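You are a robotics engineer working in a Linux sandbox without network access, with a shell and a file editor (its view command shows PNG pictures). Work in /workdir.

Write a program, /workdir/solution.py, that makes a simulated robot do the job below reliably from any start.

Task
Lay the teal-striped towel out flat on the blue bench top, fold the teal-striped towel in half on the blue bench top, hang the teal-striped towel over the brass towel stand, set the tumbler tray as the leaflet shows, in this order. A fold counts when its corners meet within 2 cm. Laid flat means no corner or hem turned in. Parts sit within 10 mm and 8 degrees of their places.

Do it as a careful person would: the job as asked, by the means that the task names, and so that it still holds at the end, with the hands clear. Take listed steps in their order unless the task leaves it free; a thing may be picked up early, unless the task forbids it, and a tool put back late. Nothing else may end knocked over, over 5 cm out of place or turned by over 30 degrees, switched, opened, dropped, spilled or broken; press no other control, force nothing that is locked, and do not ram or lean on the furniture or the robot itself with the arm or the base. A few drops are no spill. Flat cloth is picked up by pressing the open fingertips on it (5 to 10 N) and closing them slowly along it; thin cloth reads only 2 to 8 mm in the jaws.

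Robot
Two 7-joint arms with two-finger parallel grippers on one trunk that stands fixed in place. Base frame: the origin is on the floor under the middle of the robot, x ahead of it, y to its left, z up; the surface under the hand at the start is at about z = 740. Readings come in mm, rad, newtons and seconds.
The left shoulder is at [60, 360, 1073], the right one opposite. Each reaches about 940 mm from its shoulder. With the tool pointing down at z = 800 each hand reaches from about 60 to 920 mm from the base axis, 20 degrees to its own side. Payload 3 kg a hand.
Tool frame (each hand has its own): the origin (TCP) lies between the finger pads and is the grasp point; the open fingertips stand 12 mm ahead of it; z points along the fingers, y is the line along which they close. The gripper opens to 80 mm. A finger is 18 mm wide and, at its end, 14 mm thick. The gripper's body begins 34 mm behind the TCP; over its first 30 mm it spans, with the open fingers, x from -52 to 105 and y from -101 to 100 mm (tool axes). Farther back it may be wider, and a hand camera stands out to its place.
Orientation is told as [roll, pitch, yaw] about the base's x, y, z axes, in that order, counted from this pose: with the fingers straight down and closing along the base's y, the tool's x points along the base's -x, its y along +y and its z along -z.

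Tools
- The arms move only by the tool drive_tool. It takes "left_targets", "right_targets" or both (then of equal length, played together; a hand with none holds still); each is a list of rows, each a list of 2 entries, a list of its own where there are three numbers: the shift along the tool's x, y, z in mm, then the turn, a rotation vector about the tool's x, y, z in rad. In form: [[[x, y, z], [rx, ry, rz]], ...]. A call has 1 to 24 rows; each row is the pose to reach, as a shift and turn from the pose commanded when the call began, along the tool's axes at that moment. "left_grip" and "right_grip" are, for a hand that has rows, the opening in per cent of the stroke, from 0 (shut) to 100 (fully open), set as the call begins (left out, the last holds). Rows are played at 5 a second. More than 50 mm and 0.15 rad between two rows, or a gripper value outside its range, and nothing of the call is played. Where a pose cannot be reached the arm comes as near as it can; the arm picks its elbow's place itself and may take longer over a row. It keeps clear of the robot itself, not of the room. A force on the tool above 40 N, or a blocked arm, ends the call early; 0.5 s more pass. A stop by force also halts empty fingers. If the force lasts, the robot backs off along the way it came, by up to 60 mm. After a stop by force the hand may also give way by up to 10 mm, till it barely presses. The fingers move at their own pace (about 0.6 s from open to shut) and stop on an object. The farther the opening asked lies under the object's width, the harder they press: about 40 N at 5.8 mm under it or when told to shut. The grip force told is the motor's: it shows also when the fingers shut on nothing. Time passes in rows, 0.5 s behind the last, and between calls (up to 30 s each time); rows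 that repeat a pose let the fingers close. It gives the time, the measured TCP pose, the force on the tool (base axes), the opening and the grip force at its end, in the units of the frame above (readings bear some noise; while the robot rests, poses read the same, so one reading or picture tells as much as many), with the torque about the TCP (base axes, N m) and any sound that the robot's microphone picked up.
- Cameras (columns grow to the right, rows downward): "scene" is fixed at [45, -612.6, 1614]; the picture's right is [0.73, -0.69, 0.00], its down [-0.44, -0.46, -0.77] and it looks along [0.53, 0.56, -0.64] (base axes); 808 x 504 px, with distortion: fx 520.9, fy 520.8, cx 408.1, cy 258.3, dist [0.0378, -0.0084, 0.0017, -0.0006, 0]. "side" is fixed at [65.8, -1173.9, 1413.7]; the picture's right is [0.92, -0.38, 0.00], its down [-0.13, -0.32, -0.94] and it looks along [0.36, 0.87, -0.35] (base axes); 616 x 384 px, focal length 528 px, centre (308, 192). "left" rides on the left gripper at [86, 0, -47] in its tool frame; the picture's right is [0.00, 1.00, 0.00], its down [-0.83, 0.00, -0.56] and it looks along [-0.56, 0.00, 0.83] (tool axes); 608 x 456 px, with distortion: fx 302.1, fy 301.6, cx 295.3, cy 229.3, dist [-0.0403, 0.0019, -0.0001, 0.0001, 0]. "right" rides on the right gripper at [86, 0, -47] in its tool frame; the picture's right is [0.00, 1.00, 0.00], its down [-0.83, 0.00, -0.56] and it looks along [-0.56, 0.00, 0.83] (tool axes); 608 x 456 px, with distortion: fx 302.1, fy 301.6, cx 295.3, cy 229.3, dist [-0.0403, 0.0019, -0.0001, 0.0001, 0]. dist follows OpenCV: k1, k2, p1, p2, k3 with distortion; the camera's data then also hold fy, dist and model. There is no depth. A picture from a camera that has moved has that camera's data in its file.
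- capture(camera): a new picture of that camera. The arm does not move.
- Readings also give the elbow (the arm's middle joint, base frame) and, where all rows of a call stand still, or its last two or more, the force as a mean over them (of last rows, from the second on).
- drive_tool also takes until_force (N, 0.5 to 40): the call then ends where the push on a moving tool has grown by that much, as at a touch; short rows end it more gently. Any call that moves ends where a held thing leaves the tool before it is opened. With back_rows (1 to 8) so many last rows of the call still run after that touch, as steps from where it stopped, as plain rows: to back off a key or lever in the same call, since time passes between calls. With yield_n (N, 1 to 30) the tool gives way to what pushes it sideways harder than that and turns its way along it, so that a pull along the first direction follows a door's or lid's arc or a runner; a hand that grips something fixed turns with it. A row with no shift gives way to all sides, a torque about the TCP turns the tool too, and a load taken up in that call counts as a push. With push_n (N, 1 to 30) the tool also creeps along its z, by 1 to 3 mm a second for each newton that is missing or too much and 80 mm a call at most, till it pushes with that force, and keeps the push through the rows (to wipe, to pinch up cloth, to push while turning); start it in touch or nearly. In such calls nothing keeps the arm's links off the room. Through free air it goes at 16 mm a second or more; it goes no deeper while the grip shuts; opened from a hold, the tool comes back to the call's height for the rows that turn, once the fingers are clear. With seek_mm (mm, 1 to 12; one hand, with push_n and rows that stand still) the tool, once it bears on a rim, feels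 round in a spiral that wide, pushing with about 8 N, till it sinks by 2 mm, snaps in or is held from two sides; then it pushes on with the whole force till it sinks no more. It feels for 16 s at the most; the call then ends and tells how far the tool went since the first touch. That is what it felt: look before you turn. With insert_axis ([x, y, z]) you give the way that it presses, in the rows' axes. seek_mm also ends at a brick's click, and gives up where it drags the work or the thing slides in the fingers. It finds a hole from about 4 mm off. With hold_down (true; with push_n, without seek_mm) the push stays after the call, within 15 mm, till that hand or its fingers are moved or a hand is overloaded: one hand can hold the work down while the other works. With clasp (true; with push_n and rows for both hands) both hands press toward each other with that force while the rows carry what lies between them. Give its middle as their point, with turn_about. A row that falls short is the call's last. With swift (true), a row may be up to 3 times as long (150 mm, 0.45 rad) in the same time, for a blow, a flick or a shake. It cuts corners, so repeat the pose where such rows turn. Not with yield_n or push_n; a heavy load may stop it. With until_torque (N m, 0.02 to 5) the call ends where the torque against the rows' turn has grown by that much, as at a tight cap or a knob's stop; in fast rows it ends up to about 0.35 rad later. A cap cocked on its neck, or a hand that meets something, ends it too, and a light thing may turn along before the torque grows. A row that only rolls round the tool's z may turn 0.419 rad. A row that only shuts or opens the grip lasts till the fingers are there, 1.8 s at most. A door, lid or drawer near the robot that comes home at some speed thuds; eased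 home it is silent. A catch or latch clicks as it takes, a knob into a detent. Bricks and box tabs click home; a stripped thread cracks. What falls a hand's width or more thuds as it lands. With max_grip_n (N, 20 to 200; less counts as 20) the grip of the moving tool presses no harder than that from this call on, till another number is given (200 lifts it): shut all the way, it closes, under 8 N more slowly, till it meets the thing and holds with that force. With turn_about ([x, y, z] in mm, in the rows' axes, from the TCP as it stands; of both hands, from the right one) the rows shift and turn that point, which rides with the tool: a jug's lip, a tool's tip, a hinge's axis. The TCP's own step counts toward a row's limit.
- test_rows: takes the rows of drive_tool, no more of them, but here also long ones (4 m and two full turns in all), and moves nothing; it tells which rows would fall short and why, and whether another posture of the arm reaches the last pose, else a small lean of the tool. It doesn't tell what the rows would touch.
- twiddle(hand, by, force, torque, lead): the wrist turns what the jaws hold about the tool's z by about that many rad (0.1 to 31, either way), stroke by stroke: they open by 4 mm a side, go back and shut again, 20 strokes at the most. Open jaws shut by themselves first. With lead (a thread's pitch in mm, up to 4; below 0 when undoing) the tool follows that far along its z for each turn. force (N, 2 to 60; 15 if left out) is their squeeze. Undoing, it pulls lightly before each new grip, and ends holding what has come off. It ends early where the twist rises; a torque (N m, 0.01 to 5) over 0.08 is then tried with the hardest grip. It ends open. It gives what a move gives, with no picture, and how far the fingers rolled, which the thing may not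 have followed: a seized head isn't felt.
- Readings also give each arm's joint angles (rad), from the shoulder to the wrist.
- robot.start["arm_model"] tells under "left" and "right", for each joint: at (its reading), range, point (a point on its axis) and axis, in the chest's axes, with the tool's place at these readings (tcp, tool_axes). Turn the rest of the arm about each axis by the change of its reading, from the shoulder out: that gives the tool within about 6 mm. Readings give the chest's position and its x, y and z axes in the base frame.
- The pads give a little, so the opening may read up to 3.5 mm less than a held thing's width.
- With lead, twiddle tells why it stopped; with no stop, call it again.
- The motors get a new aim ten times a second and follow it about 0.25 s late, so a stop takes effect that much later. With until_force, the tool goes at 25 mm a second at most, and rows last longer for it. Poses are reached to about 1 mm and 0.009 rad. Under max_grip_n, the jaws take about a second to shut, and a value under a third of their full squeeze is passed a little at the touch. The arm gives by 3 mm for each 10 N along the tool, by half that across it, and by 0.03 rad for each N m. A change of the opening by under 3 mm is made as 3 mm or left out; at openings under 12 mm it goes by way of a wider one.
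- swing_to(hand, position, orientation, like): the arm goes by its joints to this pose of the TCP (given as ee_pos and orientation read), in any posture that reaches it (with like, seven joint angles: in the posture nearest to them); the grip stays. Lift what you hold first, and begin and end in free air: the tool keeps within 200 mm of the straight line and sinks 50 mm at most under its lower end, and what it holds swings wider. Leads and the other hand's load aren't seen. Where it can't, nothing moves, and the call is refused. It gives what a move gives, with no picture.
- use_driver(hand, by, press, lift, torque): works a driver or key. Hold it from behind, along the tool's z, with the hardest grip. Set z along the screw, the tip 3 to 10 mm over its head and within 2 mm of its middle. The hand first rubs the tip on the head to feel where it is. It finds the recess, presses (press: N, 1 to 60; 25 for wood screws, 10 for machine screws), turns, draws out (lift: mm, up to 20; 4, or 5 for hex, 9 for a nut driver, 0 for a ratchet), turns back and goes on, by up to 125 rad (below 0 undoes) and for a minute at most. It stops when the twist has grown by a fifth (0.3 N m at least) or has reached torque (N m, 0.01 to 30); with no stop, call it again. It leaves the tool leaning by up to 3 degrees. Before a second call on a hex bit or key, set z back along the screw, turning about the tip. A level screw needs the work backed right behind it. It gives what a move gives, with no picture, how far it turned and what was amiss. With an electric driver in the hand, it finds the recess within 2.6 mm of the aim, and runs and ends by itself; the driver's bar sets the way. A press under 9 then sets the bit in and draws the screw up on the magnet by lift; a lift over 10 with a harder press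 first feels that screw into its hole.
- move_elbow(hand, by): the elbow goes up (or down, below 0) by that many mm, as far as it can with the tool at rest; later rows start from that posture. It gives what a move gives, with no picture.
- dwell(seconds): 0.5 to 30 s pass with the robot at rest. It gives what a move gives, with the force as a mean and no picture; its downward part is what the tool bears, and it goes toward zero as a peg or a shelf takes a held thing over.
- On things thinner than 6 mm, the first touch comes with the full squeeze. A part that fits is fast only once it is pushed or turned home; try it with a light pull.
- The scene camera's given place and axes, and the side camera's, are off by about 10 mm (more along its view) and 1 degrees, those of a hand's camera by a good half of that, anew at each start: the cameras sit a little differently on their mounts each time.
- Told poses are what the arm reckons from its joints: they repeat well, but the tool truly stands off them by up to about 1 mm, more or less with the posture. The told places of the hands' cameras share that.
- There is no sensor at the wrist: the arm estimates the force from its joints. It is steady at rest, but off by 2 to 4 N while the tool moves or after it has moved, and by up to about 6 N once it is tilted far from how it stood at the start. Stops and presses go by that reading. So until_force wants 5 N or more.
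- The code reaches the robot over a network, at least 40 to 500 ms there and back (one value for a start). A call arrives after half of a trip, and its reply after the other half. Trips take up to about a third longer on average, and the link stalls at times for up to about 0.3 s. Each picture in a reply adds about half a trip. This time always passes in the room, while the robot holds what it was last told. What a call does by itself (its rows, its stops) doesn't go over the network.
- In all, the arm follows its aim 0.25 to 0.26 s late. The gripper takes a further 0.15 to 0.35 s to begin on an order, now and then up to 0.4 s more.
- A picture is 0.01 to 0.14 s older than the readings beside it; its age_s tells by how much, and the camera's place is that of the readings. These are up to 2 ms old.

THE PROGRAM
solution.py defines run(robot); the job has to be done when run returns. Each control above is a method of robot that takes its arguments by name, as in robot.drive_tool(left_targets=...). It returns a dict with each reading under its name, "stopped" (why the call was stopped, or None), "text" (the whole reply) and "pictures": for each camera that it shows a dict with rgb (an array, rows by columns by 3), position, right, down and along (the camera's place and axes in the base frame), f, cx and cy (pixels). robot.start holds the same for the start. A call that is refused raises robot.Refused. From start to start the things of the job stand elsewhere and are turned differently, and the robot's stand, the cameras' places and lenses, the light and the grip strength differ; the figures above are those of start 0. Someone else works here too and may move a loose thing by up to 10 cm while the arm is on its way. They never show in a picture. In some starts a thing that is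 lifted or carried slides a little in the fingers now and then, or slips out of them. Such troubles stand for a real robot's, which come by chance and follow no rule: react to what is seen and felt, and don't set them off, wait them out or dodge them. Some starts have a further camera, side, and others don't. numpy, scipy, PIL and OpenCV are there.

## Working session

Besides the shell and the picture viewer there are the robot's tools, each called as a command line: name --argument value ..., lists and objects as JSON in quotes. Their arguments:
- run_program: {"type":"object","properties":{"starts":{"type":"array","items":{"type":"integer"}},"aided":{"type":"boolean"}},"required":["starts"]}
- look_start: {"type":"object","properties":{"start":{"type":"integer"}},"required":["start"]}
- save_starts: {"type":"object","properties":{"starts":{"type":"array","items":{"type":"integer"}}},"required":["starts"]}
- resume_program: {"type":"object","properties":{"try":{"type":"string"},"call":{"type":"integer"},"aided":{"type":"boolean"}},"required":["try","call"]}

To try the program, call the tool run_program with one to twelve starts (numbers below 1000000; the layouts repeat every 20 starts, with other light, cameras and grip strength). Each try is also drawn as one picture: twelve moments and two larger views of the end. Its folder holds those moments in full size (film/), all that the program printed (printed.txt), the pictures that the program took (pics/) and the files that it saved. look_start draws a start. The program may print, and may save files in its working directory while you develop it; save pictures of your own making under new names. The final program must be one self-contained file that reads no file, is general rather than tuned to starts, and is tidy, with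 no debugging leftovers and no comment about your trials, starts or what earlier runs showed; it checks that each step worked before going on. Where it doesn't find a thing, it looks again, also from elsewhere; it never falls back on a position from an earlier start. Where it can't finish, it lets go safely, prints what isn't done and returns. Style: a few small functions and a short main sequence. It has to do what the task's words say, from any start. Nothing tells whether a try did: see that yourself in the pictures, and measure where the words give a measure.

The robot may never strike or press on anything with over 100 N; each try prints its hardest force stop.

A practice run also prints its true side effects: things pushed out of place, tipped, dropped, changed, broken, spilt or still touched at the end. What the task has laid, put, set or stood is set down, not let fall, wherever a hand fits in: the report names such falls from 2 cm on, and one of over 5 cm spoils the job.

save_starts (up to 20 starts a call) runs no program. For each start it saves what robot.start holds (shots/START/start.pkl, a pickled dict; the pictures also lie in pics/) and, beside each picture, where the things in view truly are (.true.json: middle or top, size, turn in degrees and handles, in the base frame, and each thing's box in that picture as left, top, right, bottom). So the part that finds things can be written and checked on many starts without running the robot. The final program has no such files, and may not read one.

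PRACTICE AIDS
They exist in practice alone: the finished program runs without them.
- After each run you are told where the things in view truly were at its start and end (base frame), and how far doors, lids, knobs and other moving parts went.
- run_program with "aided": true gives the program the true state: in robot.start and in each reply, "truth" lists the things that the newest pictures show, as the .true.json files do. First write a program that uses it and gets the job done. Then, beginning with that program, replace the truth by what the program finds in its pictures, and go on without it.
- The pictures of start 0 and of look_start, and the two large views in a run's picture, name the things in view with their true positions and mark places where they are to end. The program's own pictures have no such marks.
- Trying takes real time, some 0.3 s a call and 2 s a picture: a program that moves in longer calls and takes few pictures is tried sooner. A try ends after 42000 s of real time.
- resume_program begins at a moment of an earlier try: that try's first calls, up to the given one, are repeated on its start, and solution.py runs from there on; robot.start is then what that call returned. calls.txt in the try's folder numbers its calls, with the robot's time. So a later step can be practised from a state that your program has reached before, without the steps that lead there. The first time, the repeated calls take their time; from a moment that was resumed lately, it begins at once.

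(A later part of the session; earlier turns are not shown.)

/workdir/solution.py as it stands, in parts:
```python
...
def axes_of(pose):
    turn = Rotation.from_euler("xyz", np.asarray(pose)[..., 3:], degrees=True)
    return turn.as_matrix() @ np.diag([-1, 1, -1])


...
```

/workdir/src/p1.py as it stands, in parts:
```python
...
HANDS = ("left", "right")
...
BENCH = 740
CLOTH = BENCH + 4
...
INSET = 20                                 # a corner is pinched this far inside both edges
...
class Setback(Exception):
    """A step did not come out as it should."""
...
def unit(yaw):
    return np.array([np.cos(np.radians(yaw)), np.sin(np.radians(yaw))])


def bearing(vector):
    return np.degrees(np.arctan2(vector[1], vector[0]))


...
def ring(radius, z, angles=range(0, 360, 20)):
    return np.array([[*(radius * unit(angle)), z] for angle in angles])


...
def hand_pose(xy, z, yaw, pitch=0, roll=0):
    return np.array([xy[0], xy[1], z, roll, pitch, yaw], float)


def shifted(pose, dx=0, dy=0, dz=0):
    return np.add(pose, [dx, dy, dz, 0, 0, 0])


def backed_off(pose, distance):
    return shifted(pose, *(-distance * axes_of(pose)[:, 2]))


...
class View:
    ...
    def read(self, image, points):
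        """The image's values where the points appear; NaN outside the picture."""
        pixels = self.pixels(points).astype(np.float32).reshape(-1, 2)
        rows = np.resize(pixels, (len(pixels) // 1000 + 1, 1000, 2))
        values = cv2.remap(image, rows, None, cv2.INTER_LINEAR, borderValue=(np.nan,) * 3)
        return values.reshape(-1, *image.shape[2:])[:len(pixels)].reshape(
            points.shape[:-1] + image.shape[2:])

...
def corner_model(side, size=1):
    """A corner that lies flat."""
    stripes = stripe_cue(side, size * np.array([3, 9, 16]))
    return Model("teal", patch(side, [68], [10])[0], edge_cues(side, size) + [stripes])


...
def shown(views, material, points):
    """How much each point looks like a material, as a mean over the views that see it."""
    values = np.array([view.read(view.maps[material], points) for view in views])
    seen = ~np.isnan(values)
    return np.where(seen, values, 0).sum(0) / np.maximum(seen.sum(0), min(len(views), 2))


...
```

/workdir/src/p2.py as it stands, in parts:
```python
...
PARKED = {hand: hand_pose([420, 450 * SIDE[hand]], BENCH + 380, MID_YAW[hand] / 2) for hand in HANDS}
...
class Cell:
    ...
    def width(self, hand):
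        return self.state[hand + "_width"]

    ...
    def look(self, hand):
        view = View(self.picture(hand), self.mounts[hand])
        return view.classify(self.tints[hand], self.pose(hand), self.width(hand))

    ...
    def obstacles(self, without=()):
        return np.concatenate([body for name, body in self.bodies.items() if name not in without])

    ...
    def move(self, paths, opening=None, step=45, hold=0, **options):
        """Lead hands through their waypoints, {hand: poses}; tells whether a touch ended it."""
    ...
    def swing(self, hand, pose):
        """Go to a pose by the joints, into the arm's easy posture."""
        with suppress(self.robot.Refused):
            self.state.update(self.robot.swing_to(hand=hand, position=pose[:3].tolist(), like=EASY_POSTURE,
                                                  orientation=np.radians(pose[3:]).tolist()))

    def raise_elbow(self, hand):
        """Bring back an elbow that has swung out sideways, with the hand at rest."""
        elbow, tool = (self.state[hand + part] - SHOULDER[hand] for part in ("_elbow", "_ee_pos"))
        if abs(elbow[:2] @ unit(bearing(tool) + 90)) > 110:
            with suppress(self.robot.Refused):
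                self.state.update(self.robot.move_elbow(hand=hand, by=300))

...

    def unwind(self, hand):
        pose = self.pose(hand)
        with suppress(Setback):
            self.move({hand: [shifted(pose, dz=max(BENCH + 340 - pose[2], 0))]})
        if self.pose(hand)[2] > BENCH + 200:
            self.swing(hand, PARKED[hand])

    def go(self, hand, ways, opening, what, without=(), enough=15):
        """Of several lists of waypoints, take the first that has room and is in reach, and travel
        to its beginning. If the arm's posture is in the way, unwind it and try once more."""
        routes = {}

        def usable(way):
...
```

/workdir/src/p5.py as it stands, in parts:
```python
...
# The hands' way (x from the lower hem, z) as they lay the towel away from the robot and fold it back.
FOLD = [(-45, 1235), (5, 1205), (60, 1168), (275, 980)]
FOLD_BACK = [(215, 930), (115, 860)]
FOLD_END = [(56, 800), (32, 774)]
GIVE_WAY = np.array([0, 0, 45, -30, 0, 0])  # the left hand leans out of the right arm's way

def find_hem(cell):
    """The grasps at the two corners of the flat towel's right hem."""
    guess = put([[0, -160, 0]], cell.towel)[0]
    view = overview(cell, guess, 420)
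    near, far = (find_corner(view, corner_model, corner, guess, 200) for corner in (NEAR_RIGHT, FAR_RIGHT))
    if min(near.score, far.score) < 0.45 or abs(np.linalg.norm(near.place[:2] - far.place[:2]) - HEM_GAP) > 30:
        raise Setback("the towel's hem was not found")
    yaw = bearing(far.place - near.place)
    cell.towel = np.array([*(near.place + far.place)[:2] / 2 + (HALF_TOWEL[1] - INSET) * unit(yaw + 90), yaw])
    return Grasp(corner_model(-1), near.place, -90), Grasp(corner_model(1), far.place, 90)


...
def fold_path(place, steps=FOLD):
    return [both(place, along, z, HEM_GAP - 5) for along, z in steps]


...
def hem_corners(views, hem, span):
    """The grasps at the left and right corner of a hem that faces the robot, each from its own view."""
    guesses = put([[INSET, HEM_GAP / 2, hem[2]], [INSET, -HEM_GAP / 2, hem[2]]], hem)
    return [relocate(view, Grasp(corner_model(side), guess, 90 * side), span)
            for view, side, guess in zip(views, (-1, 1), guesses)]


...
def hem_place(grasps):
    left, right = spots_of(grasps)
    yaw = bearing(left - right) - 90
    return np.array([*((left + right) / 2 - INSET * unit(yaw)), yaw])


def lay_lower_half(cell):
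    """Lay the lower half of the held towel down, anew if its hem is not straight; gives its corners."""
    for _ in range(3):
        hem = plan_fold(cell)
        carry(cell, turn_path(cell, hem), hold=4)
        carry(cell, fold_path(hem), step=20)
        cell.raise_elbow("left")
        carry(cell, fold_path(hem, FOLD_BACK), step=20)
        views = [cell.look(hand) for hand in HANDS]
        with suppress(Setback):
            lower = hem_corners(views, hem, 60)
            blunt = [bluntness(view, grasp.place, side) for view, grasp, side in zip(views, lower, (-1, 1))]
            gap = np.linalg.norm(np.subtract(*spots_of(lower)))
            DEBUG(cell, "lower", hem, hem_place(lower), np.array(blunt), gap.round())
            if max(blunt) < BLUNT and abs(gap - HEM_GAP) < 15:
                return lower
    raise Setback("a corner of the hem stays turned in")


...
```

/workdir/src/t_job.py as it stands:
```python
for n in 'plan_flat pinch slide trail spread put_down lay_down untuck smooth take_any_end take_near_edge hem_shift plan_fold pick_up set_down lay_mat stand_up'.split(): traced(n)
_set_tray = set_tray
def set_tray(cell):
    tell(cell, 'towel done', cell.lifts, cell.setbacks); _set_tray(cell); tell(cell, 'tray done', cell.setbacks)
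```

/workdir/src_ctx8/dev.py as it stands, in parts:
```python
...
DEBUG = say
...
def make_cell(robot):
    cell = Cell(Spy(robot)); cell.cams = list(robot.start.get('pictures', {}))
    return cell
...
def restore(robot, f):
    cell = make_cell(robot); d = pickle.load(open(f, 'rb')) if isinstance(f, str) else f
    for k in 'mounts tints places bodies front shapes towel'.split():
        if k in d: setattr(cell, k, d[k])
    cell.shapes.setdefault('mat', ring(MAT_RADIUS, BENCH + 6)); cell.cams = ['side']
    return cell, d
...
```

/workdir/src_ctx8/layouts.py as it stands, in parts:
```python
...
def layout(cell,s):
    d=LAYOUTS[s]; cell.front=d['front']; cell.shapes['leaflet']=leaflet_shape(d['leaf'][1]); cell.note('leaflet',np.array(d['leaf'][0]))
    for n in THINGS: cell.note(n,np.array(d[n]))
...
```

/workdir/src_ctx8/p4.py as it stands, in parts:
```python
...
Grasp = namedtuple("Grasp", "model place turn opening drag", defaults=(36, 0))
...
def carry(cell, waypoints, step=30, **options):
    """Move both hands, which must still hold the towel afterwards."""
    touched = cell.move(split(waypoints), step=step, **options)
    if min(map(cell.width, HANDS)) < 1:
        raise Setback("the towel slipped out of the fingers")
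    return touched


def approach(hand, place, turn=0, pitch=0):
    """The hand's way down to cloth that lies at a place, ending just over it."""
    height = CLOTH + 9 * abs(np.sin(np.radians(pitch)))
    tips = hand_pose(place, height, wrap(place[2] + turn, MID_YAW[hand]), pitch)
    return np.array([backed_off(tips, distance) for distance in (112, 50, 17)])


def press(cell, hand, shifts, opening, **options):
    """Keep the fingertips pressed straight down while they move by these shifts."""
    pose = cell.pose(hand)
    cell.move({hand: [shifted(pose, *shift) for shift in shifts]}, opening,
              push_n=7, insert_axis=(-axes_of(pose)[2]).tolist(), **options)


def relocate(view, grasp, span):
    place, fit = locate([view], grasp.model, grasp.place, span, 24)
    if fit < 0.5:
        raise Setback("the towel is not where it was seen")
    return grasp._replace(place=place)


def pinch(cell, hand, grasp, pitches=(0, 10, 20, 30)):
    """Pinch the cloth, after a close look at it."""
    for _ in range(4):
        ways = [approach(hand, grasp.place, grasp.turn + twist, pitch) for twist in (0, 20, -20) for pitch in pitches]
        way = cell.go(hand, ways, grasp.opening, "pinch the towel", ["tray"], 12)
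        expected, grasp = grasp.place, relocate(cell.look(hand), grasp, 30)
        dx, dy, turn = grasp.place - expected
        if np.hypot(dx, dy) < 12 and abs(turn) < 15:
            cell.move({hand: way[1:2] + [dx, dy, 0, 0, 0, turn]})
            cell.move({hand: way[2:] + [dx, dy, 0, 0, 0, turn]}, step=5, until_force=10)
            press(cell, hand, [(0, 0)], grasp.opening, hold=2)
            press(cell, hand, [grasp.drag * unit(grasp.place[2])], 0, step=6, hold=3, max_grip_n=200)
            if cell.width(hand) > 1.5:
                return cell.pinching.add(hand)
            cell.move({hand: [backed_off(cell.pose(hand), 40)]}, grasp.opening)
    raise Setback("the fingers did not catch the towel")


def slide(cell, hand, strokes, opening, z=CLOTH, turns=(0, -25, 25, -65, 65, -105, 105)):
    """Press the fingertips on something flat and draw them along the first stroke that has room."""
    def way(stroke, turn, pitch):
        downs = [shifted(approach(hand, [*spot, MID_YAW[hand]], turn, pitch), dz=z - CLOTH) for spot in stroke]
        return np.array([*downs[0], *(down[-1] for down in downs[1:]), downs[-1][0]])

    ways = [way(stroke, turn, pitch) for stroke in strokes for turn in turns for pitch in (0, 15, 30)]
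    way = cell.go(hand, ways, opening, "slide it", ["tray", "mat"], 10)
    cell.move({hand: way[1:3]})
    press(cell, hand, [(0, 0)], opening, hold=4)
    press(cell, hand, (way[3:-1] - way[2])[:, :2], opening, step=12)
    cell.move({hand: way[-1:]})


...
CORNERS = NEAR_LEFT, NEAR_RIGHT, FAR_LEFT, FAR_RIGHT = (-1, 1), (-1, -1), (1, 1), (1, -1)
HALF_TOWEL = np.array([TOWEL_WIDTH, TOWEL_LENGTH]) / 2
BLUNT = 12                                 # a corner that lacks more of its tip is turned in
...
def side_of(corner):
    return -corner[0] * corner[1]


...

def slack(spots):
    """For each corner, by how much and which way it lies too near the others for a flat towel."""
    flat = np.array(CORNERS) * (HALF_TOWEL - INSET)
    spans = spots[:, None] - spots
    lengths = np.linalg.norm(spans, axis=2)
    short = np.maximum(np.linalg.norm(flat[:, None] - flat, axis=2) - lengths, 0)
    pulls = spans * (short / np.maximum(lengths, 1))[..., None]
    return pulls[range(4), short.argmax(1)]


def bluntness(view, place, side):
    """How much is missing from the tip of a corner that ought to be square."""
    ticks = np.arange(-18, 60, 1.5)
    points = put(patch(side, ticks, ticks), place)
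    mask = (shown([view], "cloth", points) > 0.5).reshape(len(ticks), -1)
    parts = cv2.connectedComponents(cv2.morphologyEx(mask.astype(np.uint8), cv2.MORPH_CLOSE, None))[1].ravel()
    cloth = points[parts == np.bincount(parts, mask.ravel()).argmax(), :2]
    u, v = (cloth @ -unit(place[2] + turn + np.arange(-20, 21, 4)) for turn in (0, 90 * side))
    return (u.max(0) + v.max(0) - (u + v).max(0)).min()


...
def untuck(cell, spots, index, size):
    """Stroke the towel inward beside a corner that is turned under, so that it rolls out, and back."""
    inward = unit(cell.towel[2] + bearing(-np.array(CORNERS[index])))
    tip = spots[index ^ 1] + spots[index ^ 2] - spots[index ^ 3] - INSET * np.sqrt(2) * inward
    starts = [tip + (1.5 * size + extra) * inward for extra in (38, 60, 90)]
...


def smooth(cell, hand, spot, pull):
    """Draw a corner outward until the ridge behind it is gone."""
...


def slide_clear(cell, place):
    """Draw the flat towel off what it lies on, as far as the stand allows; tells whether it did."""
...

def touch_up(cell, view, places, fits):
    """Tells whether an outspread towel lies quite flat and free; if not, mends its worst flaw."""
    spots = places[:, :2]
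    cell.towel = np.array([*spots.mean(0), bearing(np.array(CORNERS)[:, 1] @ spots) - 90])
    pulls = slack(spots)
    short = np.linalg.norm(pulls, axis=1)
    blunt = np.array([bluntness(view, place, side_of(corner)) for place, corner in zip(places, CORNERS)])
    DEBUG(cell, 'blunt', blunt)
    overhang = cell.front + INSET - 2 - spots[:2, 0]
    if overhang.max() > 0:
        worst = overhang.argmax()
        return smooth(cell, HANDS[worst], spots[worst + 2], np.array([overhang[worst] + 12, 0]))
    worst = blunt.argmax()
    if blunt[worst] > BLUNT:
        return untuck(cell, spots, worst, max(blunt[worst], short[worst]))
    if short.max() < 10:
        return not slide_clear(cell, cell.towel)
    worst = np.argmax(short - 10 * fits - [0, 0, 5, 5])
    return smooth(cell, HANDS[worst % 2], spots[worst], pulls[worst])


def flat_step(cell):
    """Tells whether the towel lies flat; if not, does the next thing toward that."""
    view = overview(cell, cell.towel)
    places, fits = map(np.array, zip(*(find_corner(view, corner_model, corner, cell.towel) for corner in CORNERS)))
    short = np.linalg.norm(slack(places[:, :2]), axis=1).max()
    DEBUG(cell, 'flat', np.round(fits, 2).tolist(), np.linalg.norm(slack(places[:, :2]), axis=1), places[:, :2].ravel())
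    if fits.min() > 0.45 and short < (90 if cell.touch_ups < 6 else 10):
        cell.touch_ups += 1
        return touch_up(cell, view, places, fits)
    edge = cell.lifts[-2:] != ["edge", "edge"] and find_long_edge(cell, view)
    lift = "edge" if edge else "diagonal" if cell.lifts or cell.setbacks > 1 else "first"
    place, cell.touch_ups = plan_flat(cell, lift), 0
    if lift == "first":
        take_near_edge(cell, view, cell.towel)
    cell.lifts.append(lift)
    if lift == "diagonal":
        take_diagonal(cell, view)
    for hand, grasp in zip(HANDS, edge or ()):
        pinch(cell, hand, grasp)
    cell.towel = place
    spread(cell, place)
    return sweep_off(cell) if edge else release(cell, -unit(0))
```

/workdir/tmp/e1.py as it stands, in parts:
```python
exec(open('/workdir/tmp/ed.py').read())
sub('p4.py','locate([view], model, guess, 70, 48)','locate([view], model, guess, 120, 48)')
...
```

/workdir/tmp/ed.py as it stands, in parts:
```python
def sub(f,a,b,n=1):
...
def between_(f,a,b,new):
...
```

View /workdir/tmp/s.png

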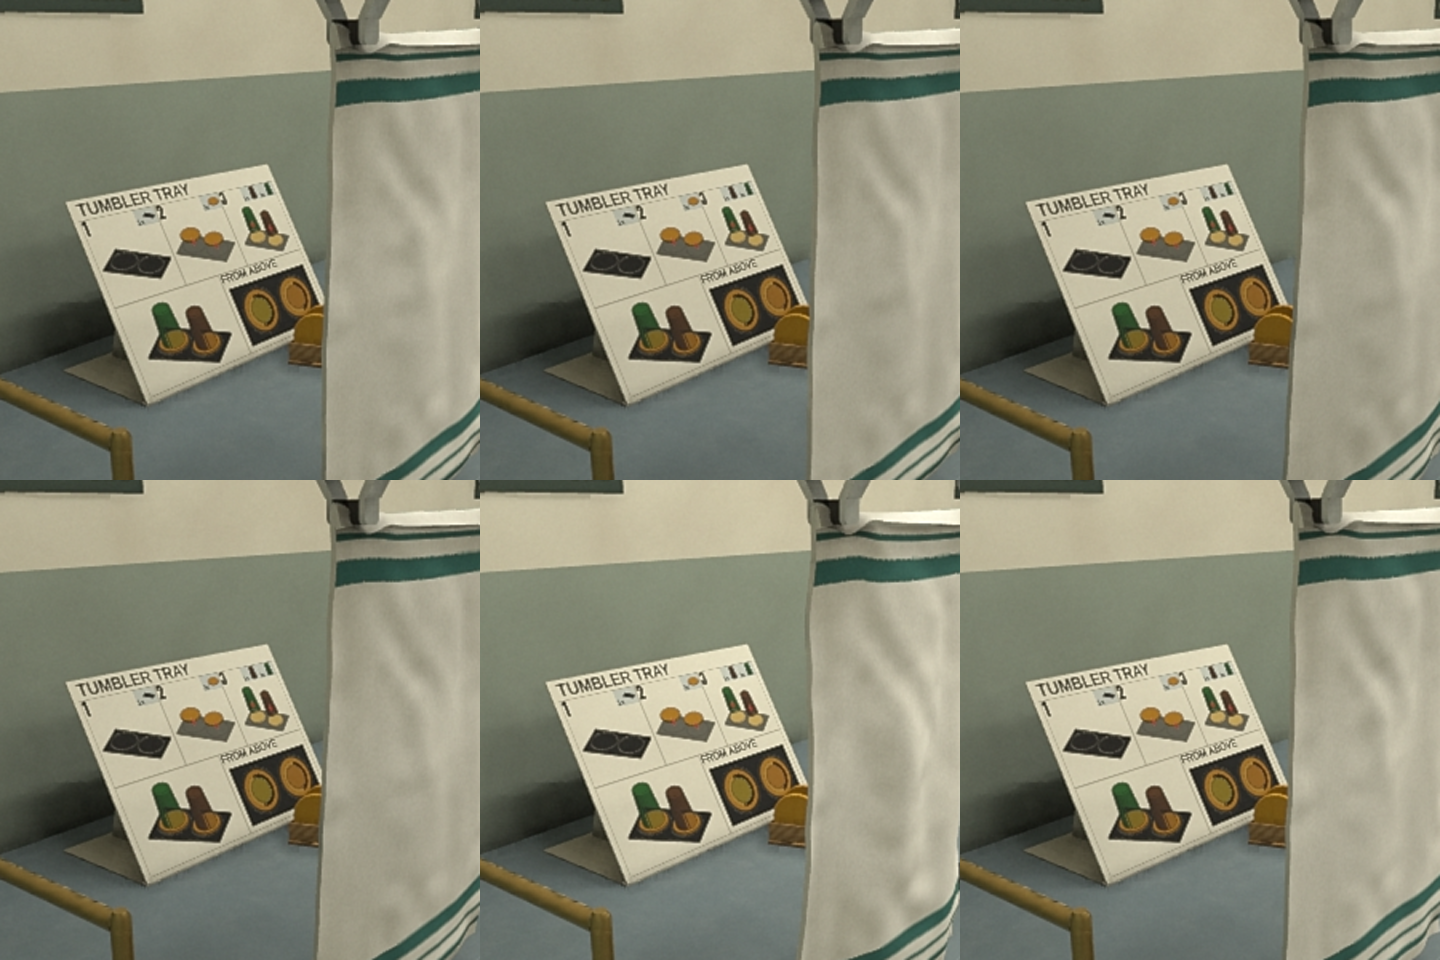

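```bash
cd /workdir && python3 - <<'EOF'
import cv2,glob,numpy as np
fs=sorted(glob.glob('/workdir/runs/057_start301/pics/*_side.png'))[-5:-2]+sorted(glob.glob('/workdir/runs/055_start301/pics/*_side.png'))[-7:-6]
ims=[cv2.resize(cv2.imread(f)[234:384,290:490],None,fx=2,fy=2,interpolation=cv2.INTER_CUBIC) for f in fs]
cv2.imwrite('/workdir/tmp/s.png',np.hstack(ims))
EOF
```

```text
(no output)
```

View /workdir/tmp/s.png

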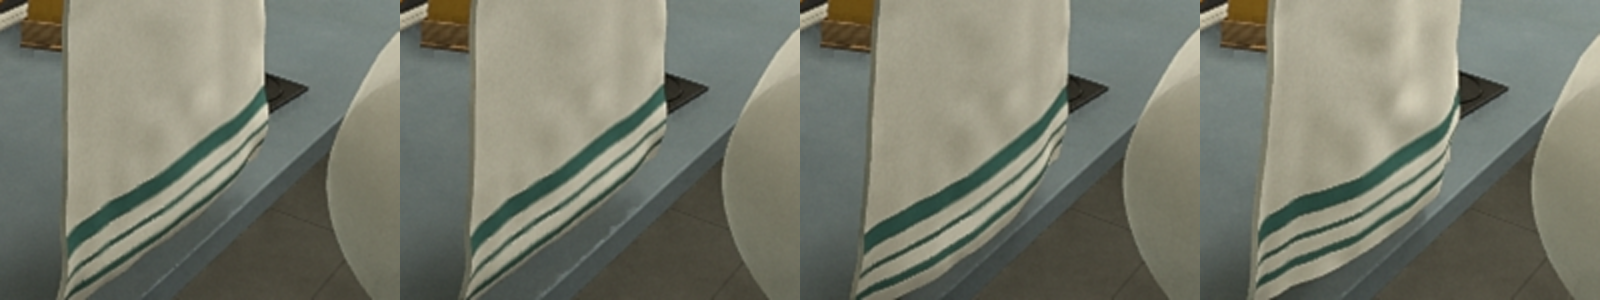

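```bash
cd /workdir && cat > src/t.py <<'EOF'
def run(robot):
    cell, d = restore(robot, '/workdir/runs/054_start301/flat.pkl')
    cell.state = dict(robot.start); hem = np.array([396, 115, 0.])
    B = [(-65, 1235), (-60, 1202), (55, 1182), (105, 1140), (280, 980)]
    T = [(50, 1235), (20, 1175), (30, 1150), (90, 1110), (260, 980)]
    def lay(steps, step):
        carry(cell, fold_path(hem, [(60, 1100), (0, 1235)] + steps[:1]), step=40, hold=4)
        carry(cell, fold_path(hem, steps), step=step); cell.raise_elbow('left')
        carry(cell, fold_path(hem, FOLD_BACK), step=30)
        views = [cell.look(hand) for hand in HANDS]
        try:
            lower = hem_corners(views, hem, 70)
            return hem_place(lower), np.array([bluntness(view, grasp.place, side) for view, grasp, side in zip(views, lower, (-1, 1))])
        except Setback as e: return 'tucked'
    state = 'tucked'
    for name, steps, step in (('brush', B, 20), ('brush fast', B, 42), ('fast', FOLD, 42), ('base', FOLD, 20)) * 2:
        if not isinstance(state, str): print('   tuck:', lay(T, 20))
        state = lay(steps, step); print(name, state)
EOF
./make.sh src/dev.py src/t.py
```

```text
1665 solution.py
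```

resume_program --try "054_start301" --call 108

```text
start 301: the program ran to its end; ended at 336 s after 74 calls; force stops 0; side effects: service towel is still touched; picture: runs/058_start301/film.png
truly, at the start (base frame, mm): 
truly, at the end (base frame, mm): 
brush (array([386., 121.,  -0.]), array([2., 2.]))
   tuck: tucked
brush fast (array([382., 117.,  -0.]), array([3., 2.]))
   tuck: tucked
fast (array([391., 121.,  -2.]), array([3., 2.]))
   tuck: tucked
base tucked
brush (array([380., 120.,  -1.]), array([2., 3.]))
   tuck: tucked
brush fast (array([380., 124.,  -1.]), array([3., 3.]))
   tuck: tucked
fast (array([391., 123.,  -2.]), array([3., 2.]))
   tuck: tucked
base (array([414., 120.,  -2.]), array([3., 2.]))
```

```bash
cd /workdir && python3 - <<'EOF'
exec(open('/workdir/tmp/ed.py').read())
sub('p5.py','FOLD = [(-45, 1235), (5, 1205), (60, 1168), (275, 980)]','FOLD = [(-45, 1235), (-40, 1212), (50, 1186), (100, 1146), (280, 980)]')
sub('p5.py','carry(cell, fold_path(hem), step=20)','carry(cell, fold_path(hem), step=42)')
sub('p5.py','GIVE_WAY = np.array([0, 0, 45, -30, 0, 0])  #','GIVE_WAY = np.array([6, 20, 45, -18, 0, 0])  #')
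sub('p5.py','Grasp(corner_model(-1), near.place, -90), Grasp','Grasp(corner_model(-1), near.place, -90, drag=16), Grasp')
between_('p4.py','def pinch(','def slide(','''def inward(view, place):
    """The direction from a place at the towel's edge to its bulk."""
    circle = ring(40, CLOTH)
    return unit(bearing(shown([view], "cloth", circle + [*place[:2], 0]) @ circle))


def pinch(cell, hand, grasp, pitches=(0, 10, 20, 30)):
    """Pinch the cloth, after a close look at it; after a miss, farther from its edge."""
    depth = 0
    for _ in range(5):
        ways = [approach(hand, grasp.place, grasp.turn + twist, pitch) for twist in (0, 20, -20) for pitch in pitches]
        way = cell.go(hand, ways, grasp.opening, "pinch the towel", ["tray"], 12)
        view = cell.look(hand)
        expected, grasp = grasp.place, relocate(view, grasp, 30)
        dx, dy, turn = grasp.place - expected
        if np.hypot(dx, dy) < 12 and abs(turn) < 15:
            way = shifted(way, *(depth * inward(view, grasp.place))) + [dx, dy, 0, 0, 0, turn]
            cell.move({hand: way[1:2]})
            cell.move({hand: way[2:]}, step=5, until_force=10)
            press(cell, hand, [(0, 0)], grasp.opening, hold=2)
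            press(cell, hand, [grasp.drag * unit(grasp.place[2])], 0, step=6, hold=3, max_grip_n=200)
            if cell.width(hand) > 1.5:
                return cell.pinching.add(hand)
            DEBUG(cell, "missed", hand, cell.pose(hand), grasp.place)
            cell.move({hand: [backed_off(cell.pose(hand), 40)]}, grasp.opening)
            depth += 8
    raise Setback("the fingers did not catch the towel")


''')
between_('p2.py','    def unwind(','    def go(','''    def unwind(self, hand):
        """Raise the hand, if need be by a swing, and park the arm in its easy posture."""
        pose = self.pose(hand)
        height = max(pose[2], BENCH + 340)
        with suppress(Setback):
            self.move({hand: [shifted(pose, dz=height - pose[2])]})
        if BENCH + 90 < self.pose(hand)[2] < BENCH + 200:
            self.swing(hand, hand_pose(pose, height, pose[5]))
        if self.pose(hand)[2] > BENCH + 200:
            self.swing(hand, PARKED[hand])

''')
between_('p4.py','def slack(','def bluntness(','''def slack(spots):
    """For each corner and each other one, the shift away from it that a flat towel calls for."""
    flat = np.array(CORNERS) * (HALF_TOWEL - INSET)
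    spans = spots[:, None] - spots
    lengths = np.linalg.norm(spans, axis=2)
    short = np.maximum(np.linalg.norm(flat[:, None] - flat, axis=2) - lengths, 0)
    return spans * (short / np.maximum(lengths, 1))[..., None]


''')
between_('p4.py','def touch_up(','def flat_step(','''def touch_up(cell, view, places):
    """Tells whether an outspread towel lies quite flat and free; if not, mends its worst flaw."""
    spots = places[:, :2]
    cell.towel = np.array([*spots.mean(0), bearing(np.array(CORNERS)[:, 1] @ spots) - 90])
    short = np.linalg.norm(slack(spots), axis=2)
    pulls = slack(spots)[range(4), short.argmax(1)]
    blunt = np.array([bluntness(view, place, side_of(corner)) for place, corner in zip(places, CORNERS)])
    DEBUG(cell, 'blunt', blunt)
    overhang = cell.front + INSET - 2 - spots[:2, 0]
    if overhang.max() > 0:
        worst = overhang.argmax()
        return smooth(cell, HANDS[worst], spots[worst + 2], np.array([overhang[worst] + 12, 0]))
    worst = blunt.argmax()
    if blunt[worst] > BLUNT:
        return untuck(cell, spots, worst, max(blunt[worst], short[worst].max()))
    if short.max() < 10:
        return not slide_clear(cell, cell.towel)
    room = np.linalg.norm(cell.obstacles(["tray"])[:, None, :2] - spots - pulls, axis=2).min(0)
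    merit = short.sum(1) + np.minimum(room, 50) - [0, 0, 5, 5] - 1000 * (short.max(1) < 10)
    worst = merit.argmax()
    return smooth(cell, HANDS[worst % 2], spots[worst], pulls[worst])


''')
sub('p4.py','''    short = np.linalg.norm(slack(places[:, :2]), axis=1).max()
    DEBUG(cell, 'flat', np.round(fits, 2).tolist(), np.linalg.norm(slack(places[:, :2]), axis=1), places[:, :2].ravel())
''','''    short = np.linalg.norm(slack(places[:, :2]), axis=2).max()
    DEBUG(cell, 'flat', np.round(fits, 2).tolist(), np.linalg.norm(slack(places[:, :2]), axis=2).max(1), places[:, :2].ravel())
''')
sub('p4.py','''        return touch_up(cell, view, places, fits)
''','''        with suppress(OutOfReach):
            return touch_up(cell, view, places)
''')
EOF
./lg.sh 049_start218 200 | grep -B1 -A8 "passed its limit" | grep "lay_down\|stop/sound\|locate" | cut -c1-150 | head -12
cat > src/t.py <<'EOF'
def st(cell, tag):
    s = cell.state; print(tag, cell.pose('right'), 'F', np.array(s['right_contact_force']), np.round(s['right_joint angles'], 2).tolist(), (s['stopped'] or '')[:70])
def run(robot):
    cell = make_cell(robot); layout(cell, 5)
    for xy, yaw, pitch in (((332, -337), 0, 15), ((332, -337), 65, 15), ((332, -337), 0, 30), ((332, -337), 0, 0), ((316, -424), 0, 15), ((316, -424), 65, 15)):
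        way = shifted(approach('right', [*xy, yaw], 0, pitch), dz=4)
        try:
            cell.move({'right': [shifted(way[0], dz=100), way[0]]}, 0); cell.move({'right': way[1:]}); st(cell, 'over')
            press(cell, 'right', [(0, 0)], 0, hold=4); st(cell, 'pressed')
            press(cell, 'right', [(-5, 8)], 0, step=12); st(cell, 'slid')
        except Setback as e: st(cell, 'FAIL'); print(cell.state['text'][:500])
        with suppress(Setback): cell.move({'right': [shifted(cell.pose('right'), dz=100)]})
EOF
./make.sh src/dev.py src/layouts.py src/t.py
```

```text
 locate striped [ 351. -140. 59.] 30 -> [ 350.8 -140. 58.6] 1.00
 [457.7] stop/sound: stopped in row 1 (right hand): the force on the tool passed its limit at 48 N (the readings are from after the stop) []
[462.1] lay_down L [516. 188. 805. 0. 0. -97.] 43.6 R [ 352. -140. 752. 0. 0. 59.] 5.0 
 locate teal [ 446. 184. -102.] 240 -> [ 486.2 197.5 -137.1] 0.42
 locate teal [ 446. 184. -102.] 240 -> [ 485.9 197.4 -137.4] 0.42
 locate teal [446. -16. 78.] 240 -> [ 372.3 -132.6 116.6] 0.34
 locate teal [446. -16. 78.] 240 -> [353.6 265.3 -3.2] 0.44
 locate striped [ 348. -152. 65.] 30 -> [ 348.3 -151.5 64.6] 1.00
 [498.5] stop/sound: stopped in row 1 (right hand): the force on the tool passed its limit at 42 N (the readings are from after the stop) []
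[503.1] lay_down L [526. 182. 805. 0. 0. -99.] 43.9 R [ 348. -152. 753. 0. 0. 65.] 3.3 
 locate teal [ 446. 184. -102.] 240 -> [ 488.2 200.6 -136.5] 0.42
 locate teal [ 446. 184. -102.] 240 -> [ 488.5 200.5 -136.6] 0.42
1692 solution.py
```

run_program --starts '[305]'

```text
start 305: the program ran to its end; ended at 42 s after 24 calls; force stops 4, the hardest at 62 N; side effects: none; picture: runs/059_start305/film.png
truly, at the start (base frame, mm): 
truly, at the end (base frame, mm): 
tact_force: [-1.1, 3.0, -0.4]
left_torque: [-0.34, -0.25, 0.06]
left_width: 79.9
left_gripper_force: 0.0
left_joint angles: [0.548, 0.18, 0.108, 1.382, -0.019, 1.58, 0.653]
left_elbow: [171.9, 281.0, 1369.0]
right_ee_pos: [338.4, -327.8, 788.5]
right_orientation: [-0.01, 0.267, 1.131]
right_contact_force: [0.8, -0.5, 0.6]
right_torque: [0.09, -0.22, -0.15]
right_width: 0.0
right_gripper_force: 0.0
rig
FAIL [ 364. -337.  804.   -0.   28.   -0.] F [-2. -1.  5.] [-0.07, 0.17, 0.13, 2.68, 0.01, 0.8, 0.05] stopped in row 3 (right hand): the force on the tool passed its limit 
time_s: 17.2
left_ee_pos: [547.7, -4.1, 1248.6]
left_orientation: [0.0, 0.0, 0.0]
left_contact_force: [0.1, 1.4, -0.7]
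left_torque: [-0.22, -0.08, 0.01]
left_width: 79.9
left_gripper_force: 0.2
left_joint angles: [0.548, 0.18, 0.108, 1.382, -0.019, 1.58, 0.653]
left_elbow: [171.9, 281.0, 1369.0]
right_ee_pos: [363.7, -337.2, 804.4]
right_orientation: [-0.002, 0.497, -0.002]
right_contact_force: [-2.3, -1.3, 5.2]
right_torque: [-0.02, -0.55, -0.2]
right_width: 0.0
right_gripper_force: 0.0
right_j
over [ 332. -336.  764.    0.   -0.    0.] F [-1. -1.  1.] [-1.58, -0.57, 2.13, 2.86, 1.66, 0.48, -1.05] 
pressed [ 332. -336.  759.    0.   -0.    0.] F [ 0.  1. -0.] [-1.6, -0.6, 2.15, 2.85, 1.7, 0.5, -1.07] 
slid [ 327. -329.  758.   -0.    0.    0.] F [ 1. -2.  8.] [-1.57, -0.59, 2.16, 2.86, 1.71, 0.48, -1.05] 
over [ 320. -423.  766.    0.   15.   -0.] F [-1. -1.  1.] [-2.09, -0.44, 2.18, 2.85, 0.93, 0.48, -0.83] 
FAIL [ 320. -423.  761.    0.   15.   -0.] F [ 0. -1.  1.] [-2.12, -0.46, 2.22, 2.84, 0.97, 0.47, -0.86] stopped in row 5 (right hand): the force on the tool passed its limit 
time_s: 31.6
left_ee_pos: [547.8, -4.0, 1248.5]
left_orientation: [0.0, 0.0, 0.0]
left_contact_force: [0.1, 2.2, -0.7]
left_mean force: [-0.98, 0.64, -0.32]
left_torque: [-0.23, -0.19, 0.15]
left_width: 79.9
left_gripper_force: 0.0
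left_joint angles: [0.548, 0.18, 0.108, 1.382, -0.019, 1.58, 0.653]
left_elbow: [172.2, 280.9, 1369.1]
right_ee_pos: [320.4, -423.1, 760.6]
right_orientation: [0.0, 0.256, -0.002]
right_contact_force: [0.5, -0.6, 0.6]
right_mean force: [-0.83, -0.93, 1.83]
right_torqu
over [ 319. -420.  767.   -0.   15.   65.] F [-1. -0.  0.] [-2.16, -0.38, 2.42, 2.97, 0.79, 0.07, -1.66] 
pressed [ 318. -420.  760.    0.   15.   65.] F [-2.  2.  7.] [-2.26, -0.39, 2.52, 2.96, 0.82, 0.04, -1.68] 
slid [ 314. -413.  760.   -0.   15.   65.] F [ 0. -4.  6.] [-2.23, -0.39, 2.52, 2.97, 0.83, 0.04, -1.66]
```

```bash
cd /workdir && python3 - <<'EOF'
exec(open('/workdir/tmp/ed.py').read())
between_('p4.py','def press(','def relocate(','''def press(cell, hand, shifts, opening, **options):
    """Keep the fingertips pressed straight down while they move by these shifts. One jolt, as
    they meet something hard, is let pass."""
    pose = cell.pose(hand)
    path = {hand: [shifted(pose, *shift) for shift in shifts]}
    options.update(push_n=7, insert_axis=(-axes_of(pose)[2]).tolist())
    with suppress(Setback):
        return cell.move(path, opening, **options)
    cell.move(path, opening, **options)


''')
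EOF
./make.sh src/dev.py src/t_job.py; cp solution.py tmp/sol_060.py
```

```text
1672 solution.py
```

run_program --starts '[409,411,405,401,410,418,403,406,407,412,417,419]'

```text
start 409: the program ran to its end; ended at 1302 s after 926 calls; force stops 0; side effects: service towel is still touched; picture: runs/060_start409/film.png
truly, at the start (base frame, mm): 
truly, at the end (base frame, mm): 
[153.1] SETBACK there is no room to pinch the towel flat_step>pinch>go>choose
[220.1] SETBACK an arm did not reach its pose flat_step>take_diagonal>take_lowest_corner>pinch>move
[312.4] SETBACK there is no room to pinch the towel flat_step>pinch>go>choose
[488.6] SETBACK there is no room to pinch the towel flat_step>pinch>go>choose
[519.1] SETBACK there is no room to pinch the towel flat_step>pinch>go>choose
[527.8] SETBACK there is no room to pinch the towel towel_steps>persist
[660.1] SETBACK there is no room to pinch the towel flat_step>pinch>go>choose
[693.7] SETBACK there is no room to pinch the towel flat_step>pinch>go>choose
[760.4] SETBACK stopped in row 1 (left hand): the arm was blocked (arm near the robot's body); the commanded pose is now the measured on flat_step>take_diagonal>put_down>release>move
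[815.3] SETBACK the towel's end does not show flat_step>take_diagonal>take_lowest_corner
[901.6] SETBACK the towel's end does not show flat_step>take_diagonal>take_lowest_corner
[912.7] SETBACK the towel's end does not show towel_steps>persist
[954.6] SETBACK the towel's end does not show flat_step>take_diagonal>take_lowest_corner
[1024.1] SETBACK there is no room to pinch the towel flat_step>take_diagonal>take_lowest_corner>pinch>go>choose
CRASH RuntimeError('dev time limit') [('fold_over', 1249), ('carry', 758), ('move', 527), ('g', 1636)]

start 411: the program ran to its end; ended at 988 s after 668 calls; force stops 1, the hardest at 41 N; side effects: none; picture: runs/060_start411/film.png
truly, at the start (base frame, mm): 
truly, at the end (base frame, mm): 
[145.9] SETBACK an arm did not reach its pose fold_step>fold_over>release>move
[161.6] SETBACK the towel's hem was not found fold_step>find_hem
[164.4] SETBACK the towel's hem was not found fold_step>find_hem
[164.4] SETBACK the towel's hem was not found towel_steps>persist
[322.2] SETBACK an arm did not reach its pose flat_step>spread>carry>move
[409.7] SETBACK the fingers did not catch the towel flat_step>pinch
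[708.1] SETBACK a corner of the hem stays turned in fold_step>fold_over>lay_lower_half
[731.0] SETBACK the towel's hem was not found fold_step>find_hem
[734.7] SETBACK the towel's hem was not found fold_step>find_hem
[734.7] SETBACK the towel's hem was not found towel_steps>persist
[969.1] SETBACK an arm did not reach its pose fold_step>fold_over>release>move
[983.9] SETBACK the towel's hem was not found fold_step>find_hem
[987.5] SETBACK the towel's hem was not found fold_step>find_hem
[987.5] SETBACK the towel's hem was not found towel_steps>persist
Not done: lay the towel flat, fold it and hang it; set the tumbler tray (the towel's hem was not found).

start 405: the program ran to its end; ended at 789 s after 469 calls; force stops 0; side effects: none; picture: runs/060_start405/film.png
truly, at the start (base frame, mm): 
truly, at the end (base frame, mm): teal-striped towel middle [459.0, 261.0, 913.0], its own corners [[319.0, 278.0, 863.0], [607.0, 287.0, 865.0], [609.0, 274.0, 854.0], [314.0, 272.0, 844.0]], 13% lying open; blue bench top top [565.0, -130.0, 740.0], turned -90.0 degrees; tumbler tray middle [319.0, -377.0, 744.0], turned -95.0 degrees; round mat middle [316.0, -426.0, 749.0], turned 131.0 degrees; tooth glass middle [327.0, -328.0, 795.0], turned -65.0 degrees; round mat middle [325.0, -332.0, 749.0], turned 100.0 degrees; tooth glass middle [657.0, -443.0, 766.0], turned -71.0 degrees; coaster rack middle [450.0, -353.0, 757.0], turned -59.0 degrees
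[305.7] SETBACK an arm did not reach its pose flat_step>spread>carry>move
[541.5] towel done ['edge', 'edge', 'diagonal', 'edge', 'edge'] 1
[712.7] SETBACK stopped in row 5 (right hand): the held thing left the tool; the commanded pose is now the measured one glass_step>set_down>go>move
[745.9] SETBACK there is no room to take the brown glass_step>stand_up>hover_over>go>choose
[762.4] SETBACK there is no room to take the brown glass_step>stand_up>hover_over>go>choose
[773.2] SETBACK there is no room to take the brown glass_step>stand_up>hover_over>go>choose
[788.0] SETBACK there is no room to take the brown glass_step>stand_up>hover_over>go>choose
Not done: set the tumbler tray (there is no room to take the brown).

start 401: the program ran to its end; ended at 377 s after 283 calls; force stops 0; side effects: none; picture: runs/060_start401/film.png
truly, at the start (base frame, mm): 
truly, at the end (base frame, mm): teal-striped towel middle [605.0, 411.0, 913.0], its own corners [[752.0, 432.0, 861.0], [465.0, 429.0, 864.0], [458.0, 422.0, 844.0], [750.0, 424.0, 846.0]], 12% lying open; blue bench top top [715.0, 20.0, 740.0], turned -90.0 degrees; tumbler tray middle [481.0, -164.0, 744.0], turned 84.0 degrees; round mat middle [477.0, -211.0, 749.0], turned 116.0 degrees; tooth glass middle [487.0, -115.0, 795.0], turned -85.0 degrees; round mat middle [488.0, -117.0, 749.0], turned 117.0 degrees; tooth glass middle [477.0, -209.0, 795.0], turned -68.0 degrees
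[252.9] towel done ['first'] 0
[371.0] tray done 0
The job is done.

start 410: the program ran to its end; ended at 462 s after 261 calls; force stops 0; side effects: none; picture: runs/060_start410/film.png
truly, at the start (base frame, mm): 
truly, at the end (base frame, mm): teal-striped towel middle [463.0, 261.0, 913.0], its own corners [[604.0, 281.0, 858.0], [314.0, 279.0, 869.0], [317.0, 276.0, 848.0], [610.0, 273.0, 846.0]], 12% lying open; blue bench top top [565.0, -130.0, 740.0], turned -90.0 degrees; tumbler tray middle [309.0, -570.0, 744.0], turned 106.0 degrees; round mat middle [320.0, -617.0, 749.0], turned 120.0 degrees; tooth glass middle [298.0, -524.0, 795.0], turned -95.0 degrees; round mat middle [298.0, -525.0, 749.0], turned 125.0 degrees; tooth glass middle [321.0, -613.0, 795.0], turned -47.0 degrees; coaster rack middle [533.0, -372.0, 757.0], turned -83.0 degrees
[270.6] towel done ['first'] 0
[453.6] tray done 0
The job is done.

start 418: the program ran to its end; ended at 414 s after 266 calls; force stops 0; side effects: none; picture: runs/060_start418/film.png
truly, at the start (base frame, mm): 
truly, at the end (base frame, mm): teal-striped towel middle [510.0, 411.0, 913.0], its own corners [[657.0, 433.0, 863.0], [366.0, 428.0, 866.0], [367.0, 423.0, 845.0], [661.0, 427.0, 853.0]], 13% lying open; blue bench top top [615.0, 20.0, 740.0], turned -90.0 degrees; tumbler tray middle [386.0, -281.0, 744.0], turned -102.0 degrees; round mat middle [377.0, -329.0, 749.0], turned 117.0 degrees; tooth glass middle [399.0, -233.0, 795.0], turned -52.0 degrees; round mat middle [394.0, -234.0, 749.0], turned -56.0 degrees; tooth glass middle [379.0, -326.0, 795.0], turned -80.0 degrees
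[248.2] towel done ['first'] 0
[406.6] tray done 0
The job is done.

start 403: the program ran to its end; ended at 336 s after 262 calls; force stops 0; side effects: none; picture: runs/060_start403/film.png
truly, at the start (base frame, mm): teal-striped towel middle [614.0, 87.0, 760.0], its own corners [[484.0, 23.0, 743.0], [598.0, 62.0, 743.0], [721.0, 75.0, 762.0], [536.0, 245.0, 744.0]], 33% lying open; blue bench top top [815.0, 20.0, 740.0], turned -90.0 degrees; tumbler tray middle [548.0, -314.0, 744.0], turned 85.0 degrees; round mat middle [838.0, -199.0, 784.0], turned -18.0 degrees; tooth glass middle [678.0, -288.0, 783.0], turned -87.0 degrees; round mat middle [824.0, -241.0, 784.0], turned -18.0 degrees; tooth glass middle [719.0, -385.0, 783.0], turned -122.0 degrees
truly, at the end (base frame, mm): teal-striped towel middle [696.0, 411.0, 913.0], its own corners [[842.0, 436.0, 866.0], [550.0, 431.0, 871.0], [550.0, 425.0, 849.0], [842.0, 435.0, 854.0]], 13% lying open; blue bench top top [815.0, 20.0, 740.0], turned -90.0 degrees; tumbler tray middle [548.0, -314.0, 744.0], turned 85.0 degrees; round mat middle [544.0, -363.0, 749.0], turned 115.0 degrees; tooth glass middle [553.0, -267.0, 795.0], turned -102.0 degrees; round mat middle [552.0, -269.0, 749.0], turned 117.0 degrees; tooth glass middle [544.0, -360.0, 795.0], turned -122.0 degrees
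[218.3] towel done ['first'] 0
[331.6] tray done 0
The job is done.

start 406: the program ran to its end; ended at 444 s after 300 calls; force stops 0; side effects: none; picture: runs/060_start406/film.png
truly, at the start (base frame, mm): 
truly, at the end (base frame, mm): teal-striped towel middle [460.0, 261.0, 913.0], its own corners [[608.0, 285.0, 863.0], [316.0, 276.0, 868.0], [316.0, 272.0, 844.0], [606.0, 282.0, 853.0]], 13% lying open; blue bench top top [565.0, -130.0, 740.0], turned -90.0 degrees; tumbler tray middle [331.0, -588.0, 744.0], turned 69.0 degrees; round mat middle [314.0, -632.0, 749.0], turned 118.0 degrees; tooth glass middle [351.0, -543.0, 795.0], turned -103.0 degrees; round mat middle [348.0, -546.0, 749.0], turned 114.0 degrees; tooth glass middle [317.0, -630.0, 795.0], turned -69.0 degrees; coaster rack middle [400.0, -347.0, 757.0], turned -107.0 degrees
[121.7] SETBACK stopped in row 3 (right hand): the held thing left the tool; the commanded pose is now the measured one flat_step>spread>carry>move
[289.9] towel done ['first', 'edge'] 1
[438.8] tray done 1
The job is done.

start 407: the program ran to its end; ended at 383 s after 276 calls; force stops 0; side effects: none; picture: runs/060_start407/film.png
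truly, at the start (base frame, mm): 
truly, at the end (base frame, mm): teal-striped towel middle [508.0, 361.0, 913.0], its own corners [[653.0, 381.0, 866.0], [365.0, 376.0, 866.0], [367.0, 368.0, 843.0], [660.0, 376.0, 856.0]], 13% lying open; blue bench top top [615.0, -30.0, 740.0], turned -90.0 degrees; tumbler tray middle [391.0, -383.0, 744.0], turned 99.0 degrees; round mat middle [398.0, -429.0, 749.0], turned 117.0 degrees; tooth glass middle [385.0, -335.0, 795.0], turned -96.0 degrees; round mat middle [381.0, -336.0, 749.0], turned -58.0 degrees; tooth glass middle [400.0, -428.0, 795.0], turned -96.0 degrees; coaster rack middle [597.0, -273.0, 757.0], turned -69.0 degrees
[238.3] towel done ['first'] 0
[377.7] tray done 0
The job is done.

start 412: the program ran to its end; ended at 767 s after 513 calls; force stops 0; side effects: none; picture: runs/060_start412/film.png
truly, at the start (base frame, mm): 
truly, at the end (base frame, mm): teal-striped towel middle [559.0, 460.0, 913.0], its own corners [[417.0, 487.0, 868.0], [707.0, 488.0, 869.0], [707.0, 479.0, 857.0], [417.0, 484.0, 850.0]], 13% lying open; blue bench top top [665.0, 70.0, 740.0], turned -90.0 degrees; tumbler tray middle [406.0, -258.0, 744.0], turned -95.0 degrees; round mat middle [402.0, -307.0, 749.0], turned 117.0 degrees; tooth glass middle [410.0, -211.0, 796.0], turned -97.0 degrees; round mat middle [410.0, -215.0, 750.0], turned 114.0 degrees; tooth glass middle [405.0, -303.0, 795.0], turned -76.0 degrees
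[ 74.2] SETBACK the fingers did not catch the towel flat_step>take_near_edge>pinch
[141.3] SETBACK the fingers did not catch the towel flat_step>pinch
[580.2] towel done ['edge', 'edge', 'diagonal', 'edge'] 2
[702.9] SETBACK the fingers missed the brown glass_step>pick_up
[753.7] tray done 3
The job is done.

start 417: the program ran to its end; ended at 322 s after 261 calls; force stops 0; side effects: none; picture: runs/060_start417/film.png
truly, at the start (base frame, mm): 
truly, at the end (base frame, mm): teal-striped towel middle [566.0, 461.0, 913.0], its own corners [[704.0, 482.0, 858.0], [417.0, 479.0, 876.0], [425.0, 474.0, 834.0], [718.0, 476.0, 848.0]], 13% lying open; blue bench top top [665.0, 70.0, 740.0], turned -90.0 degrees; tumbler tray middle [428.0, -151.0, 744.0], turned -110.0 degrees; round mat middle [410.0, -195.0, 749.0], turned -56.0 degrees; tooth glass middle [447.0, -106.0, 795.0], turned -65.0 degrees; round mat middle [445.0, -105.0, 749.0], turned -64.0 degrees; tooth glass middle [414.0, -193.0, 795.0], turned -92.0 degrees
[206.6] towel done ['first'] 0
[317.6] tray done 0
The job is done.

start 419: the program ran to its end; ended at 493 s after 277 calls; force stops 0; side effects: none; picture: runs/060_start419/film.png
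truly, at the start (base frame, mm): 
truly, at the end (base frame, mm): teal-striped towel middle [461.0, 311.0, 913.0], its own corners [[605.0, 334.0, 859.0], [312.0, 329.0, 866.0], [318.0, 323.0, 843.0], [611.0, 325.0, 851.0]], 13% lying open; blue bench top top [565.0, -80.0, 740.0], turned -90.0 degrees; tumbler tray middle [343.0, -443.0, 744.0], turned -85.0 degrees; round mat middle [347.0, -491.0, 749.0], turned 117.0 degrees; tooth glass middle [339.0, -395.0, 795.0], turned -97.0 degrees; round mat middle [338.0, -395.0, 749.0], turned 101.0 degrees; tooth glass middle [347.0, -489.0, 795.0], turned -63.0 degrees; coaster rack middle [485.0, -308.0, 757.0], turned -91.0 degrees
[253.1] towel done ['first'] 0
[486.1] tray done 0
The job is done.
```

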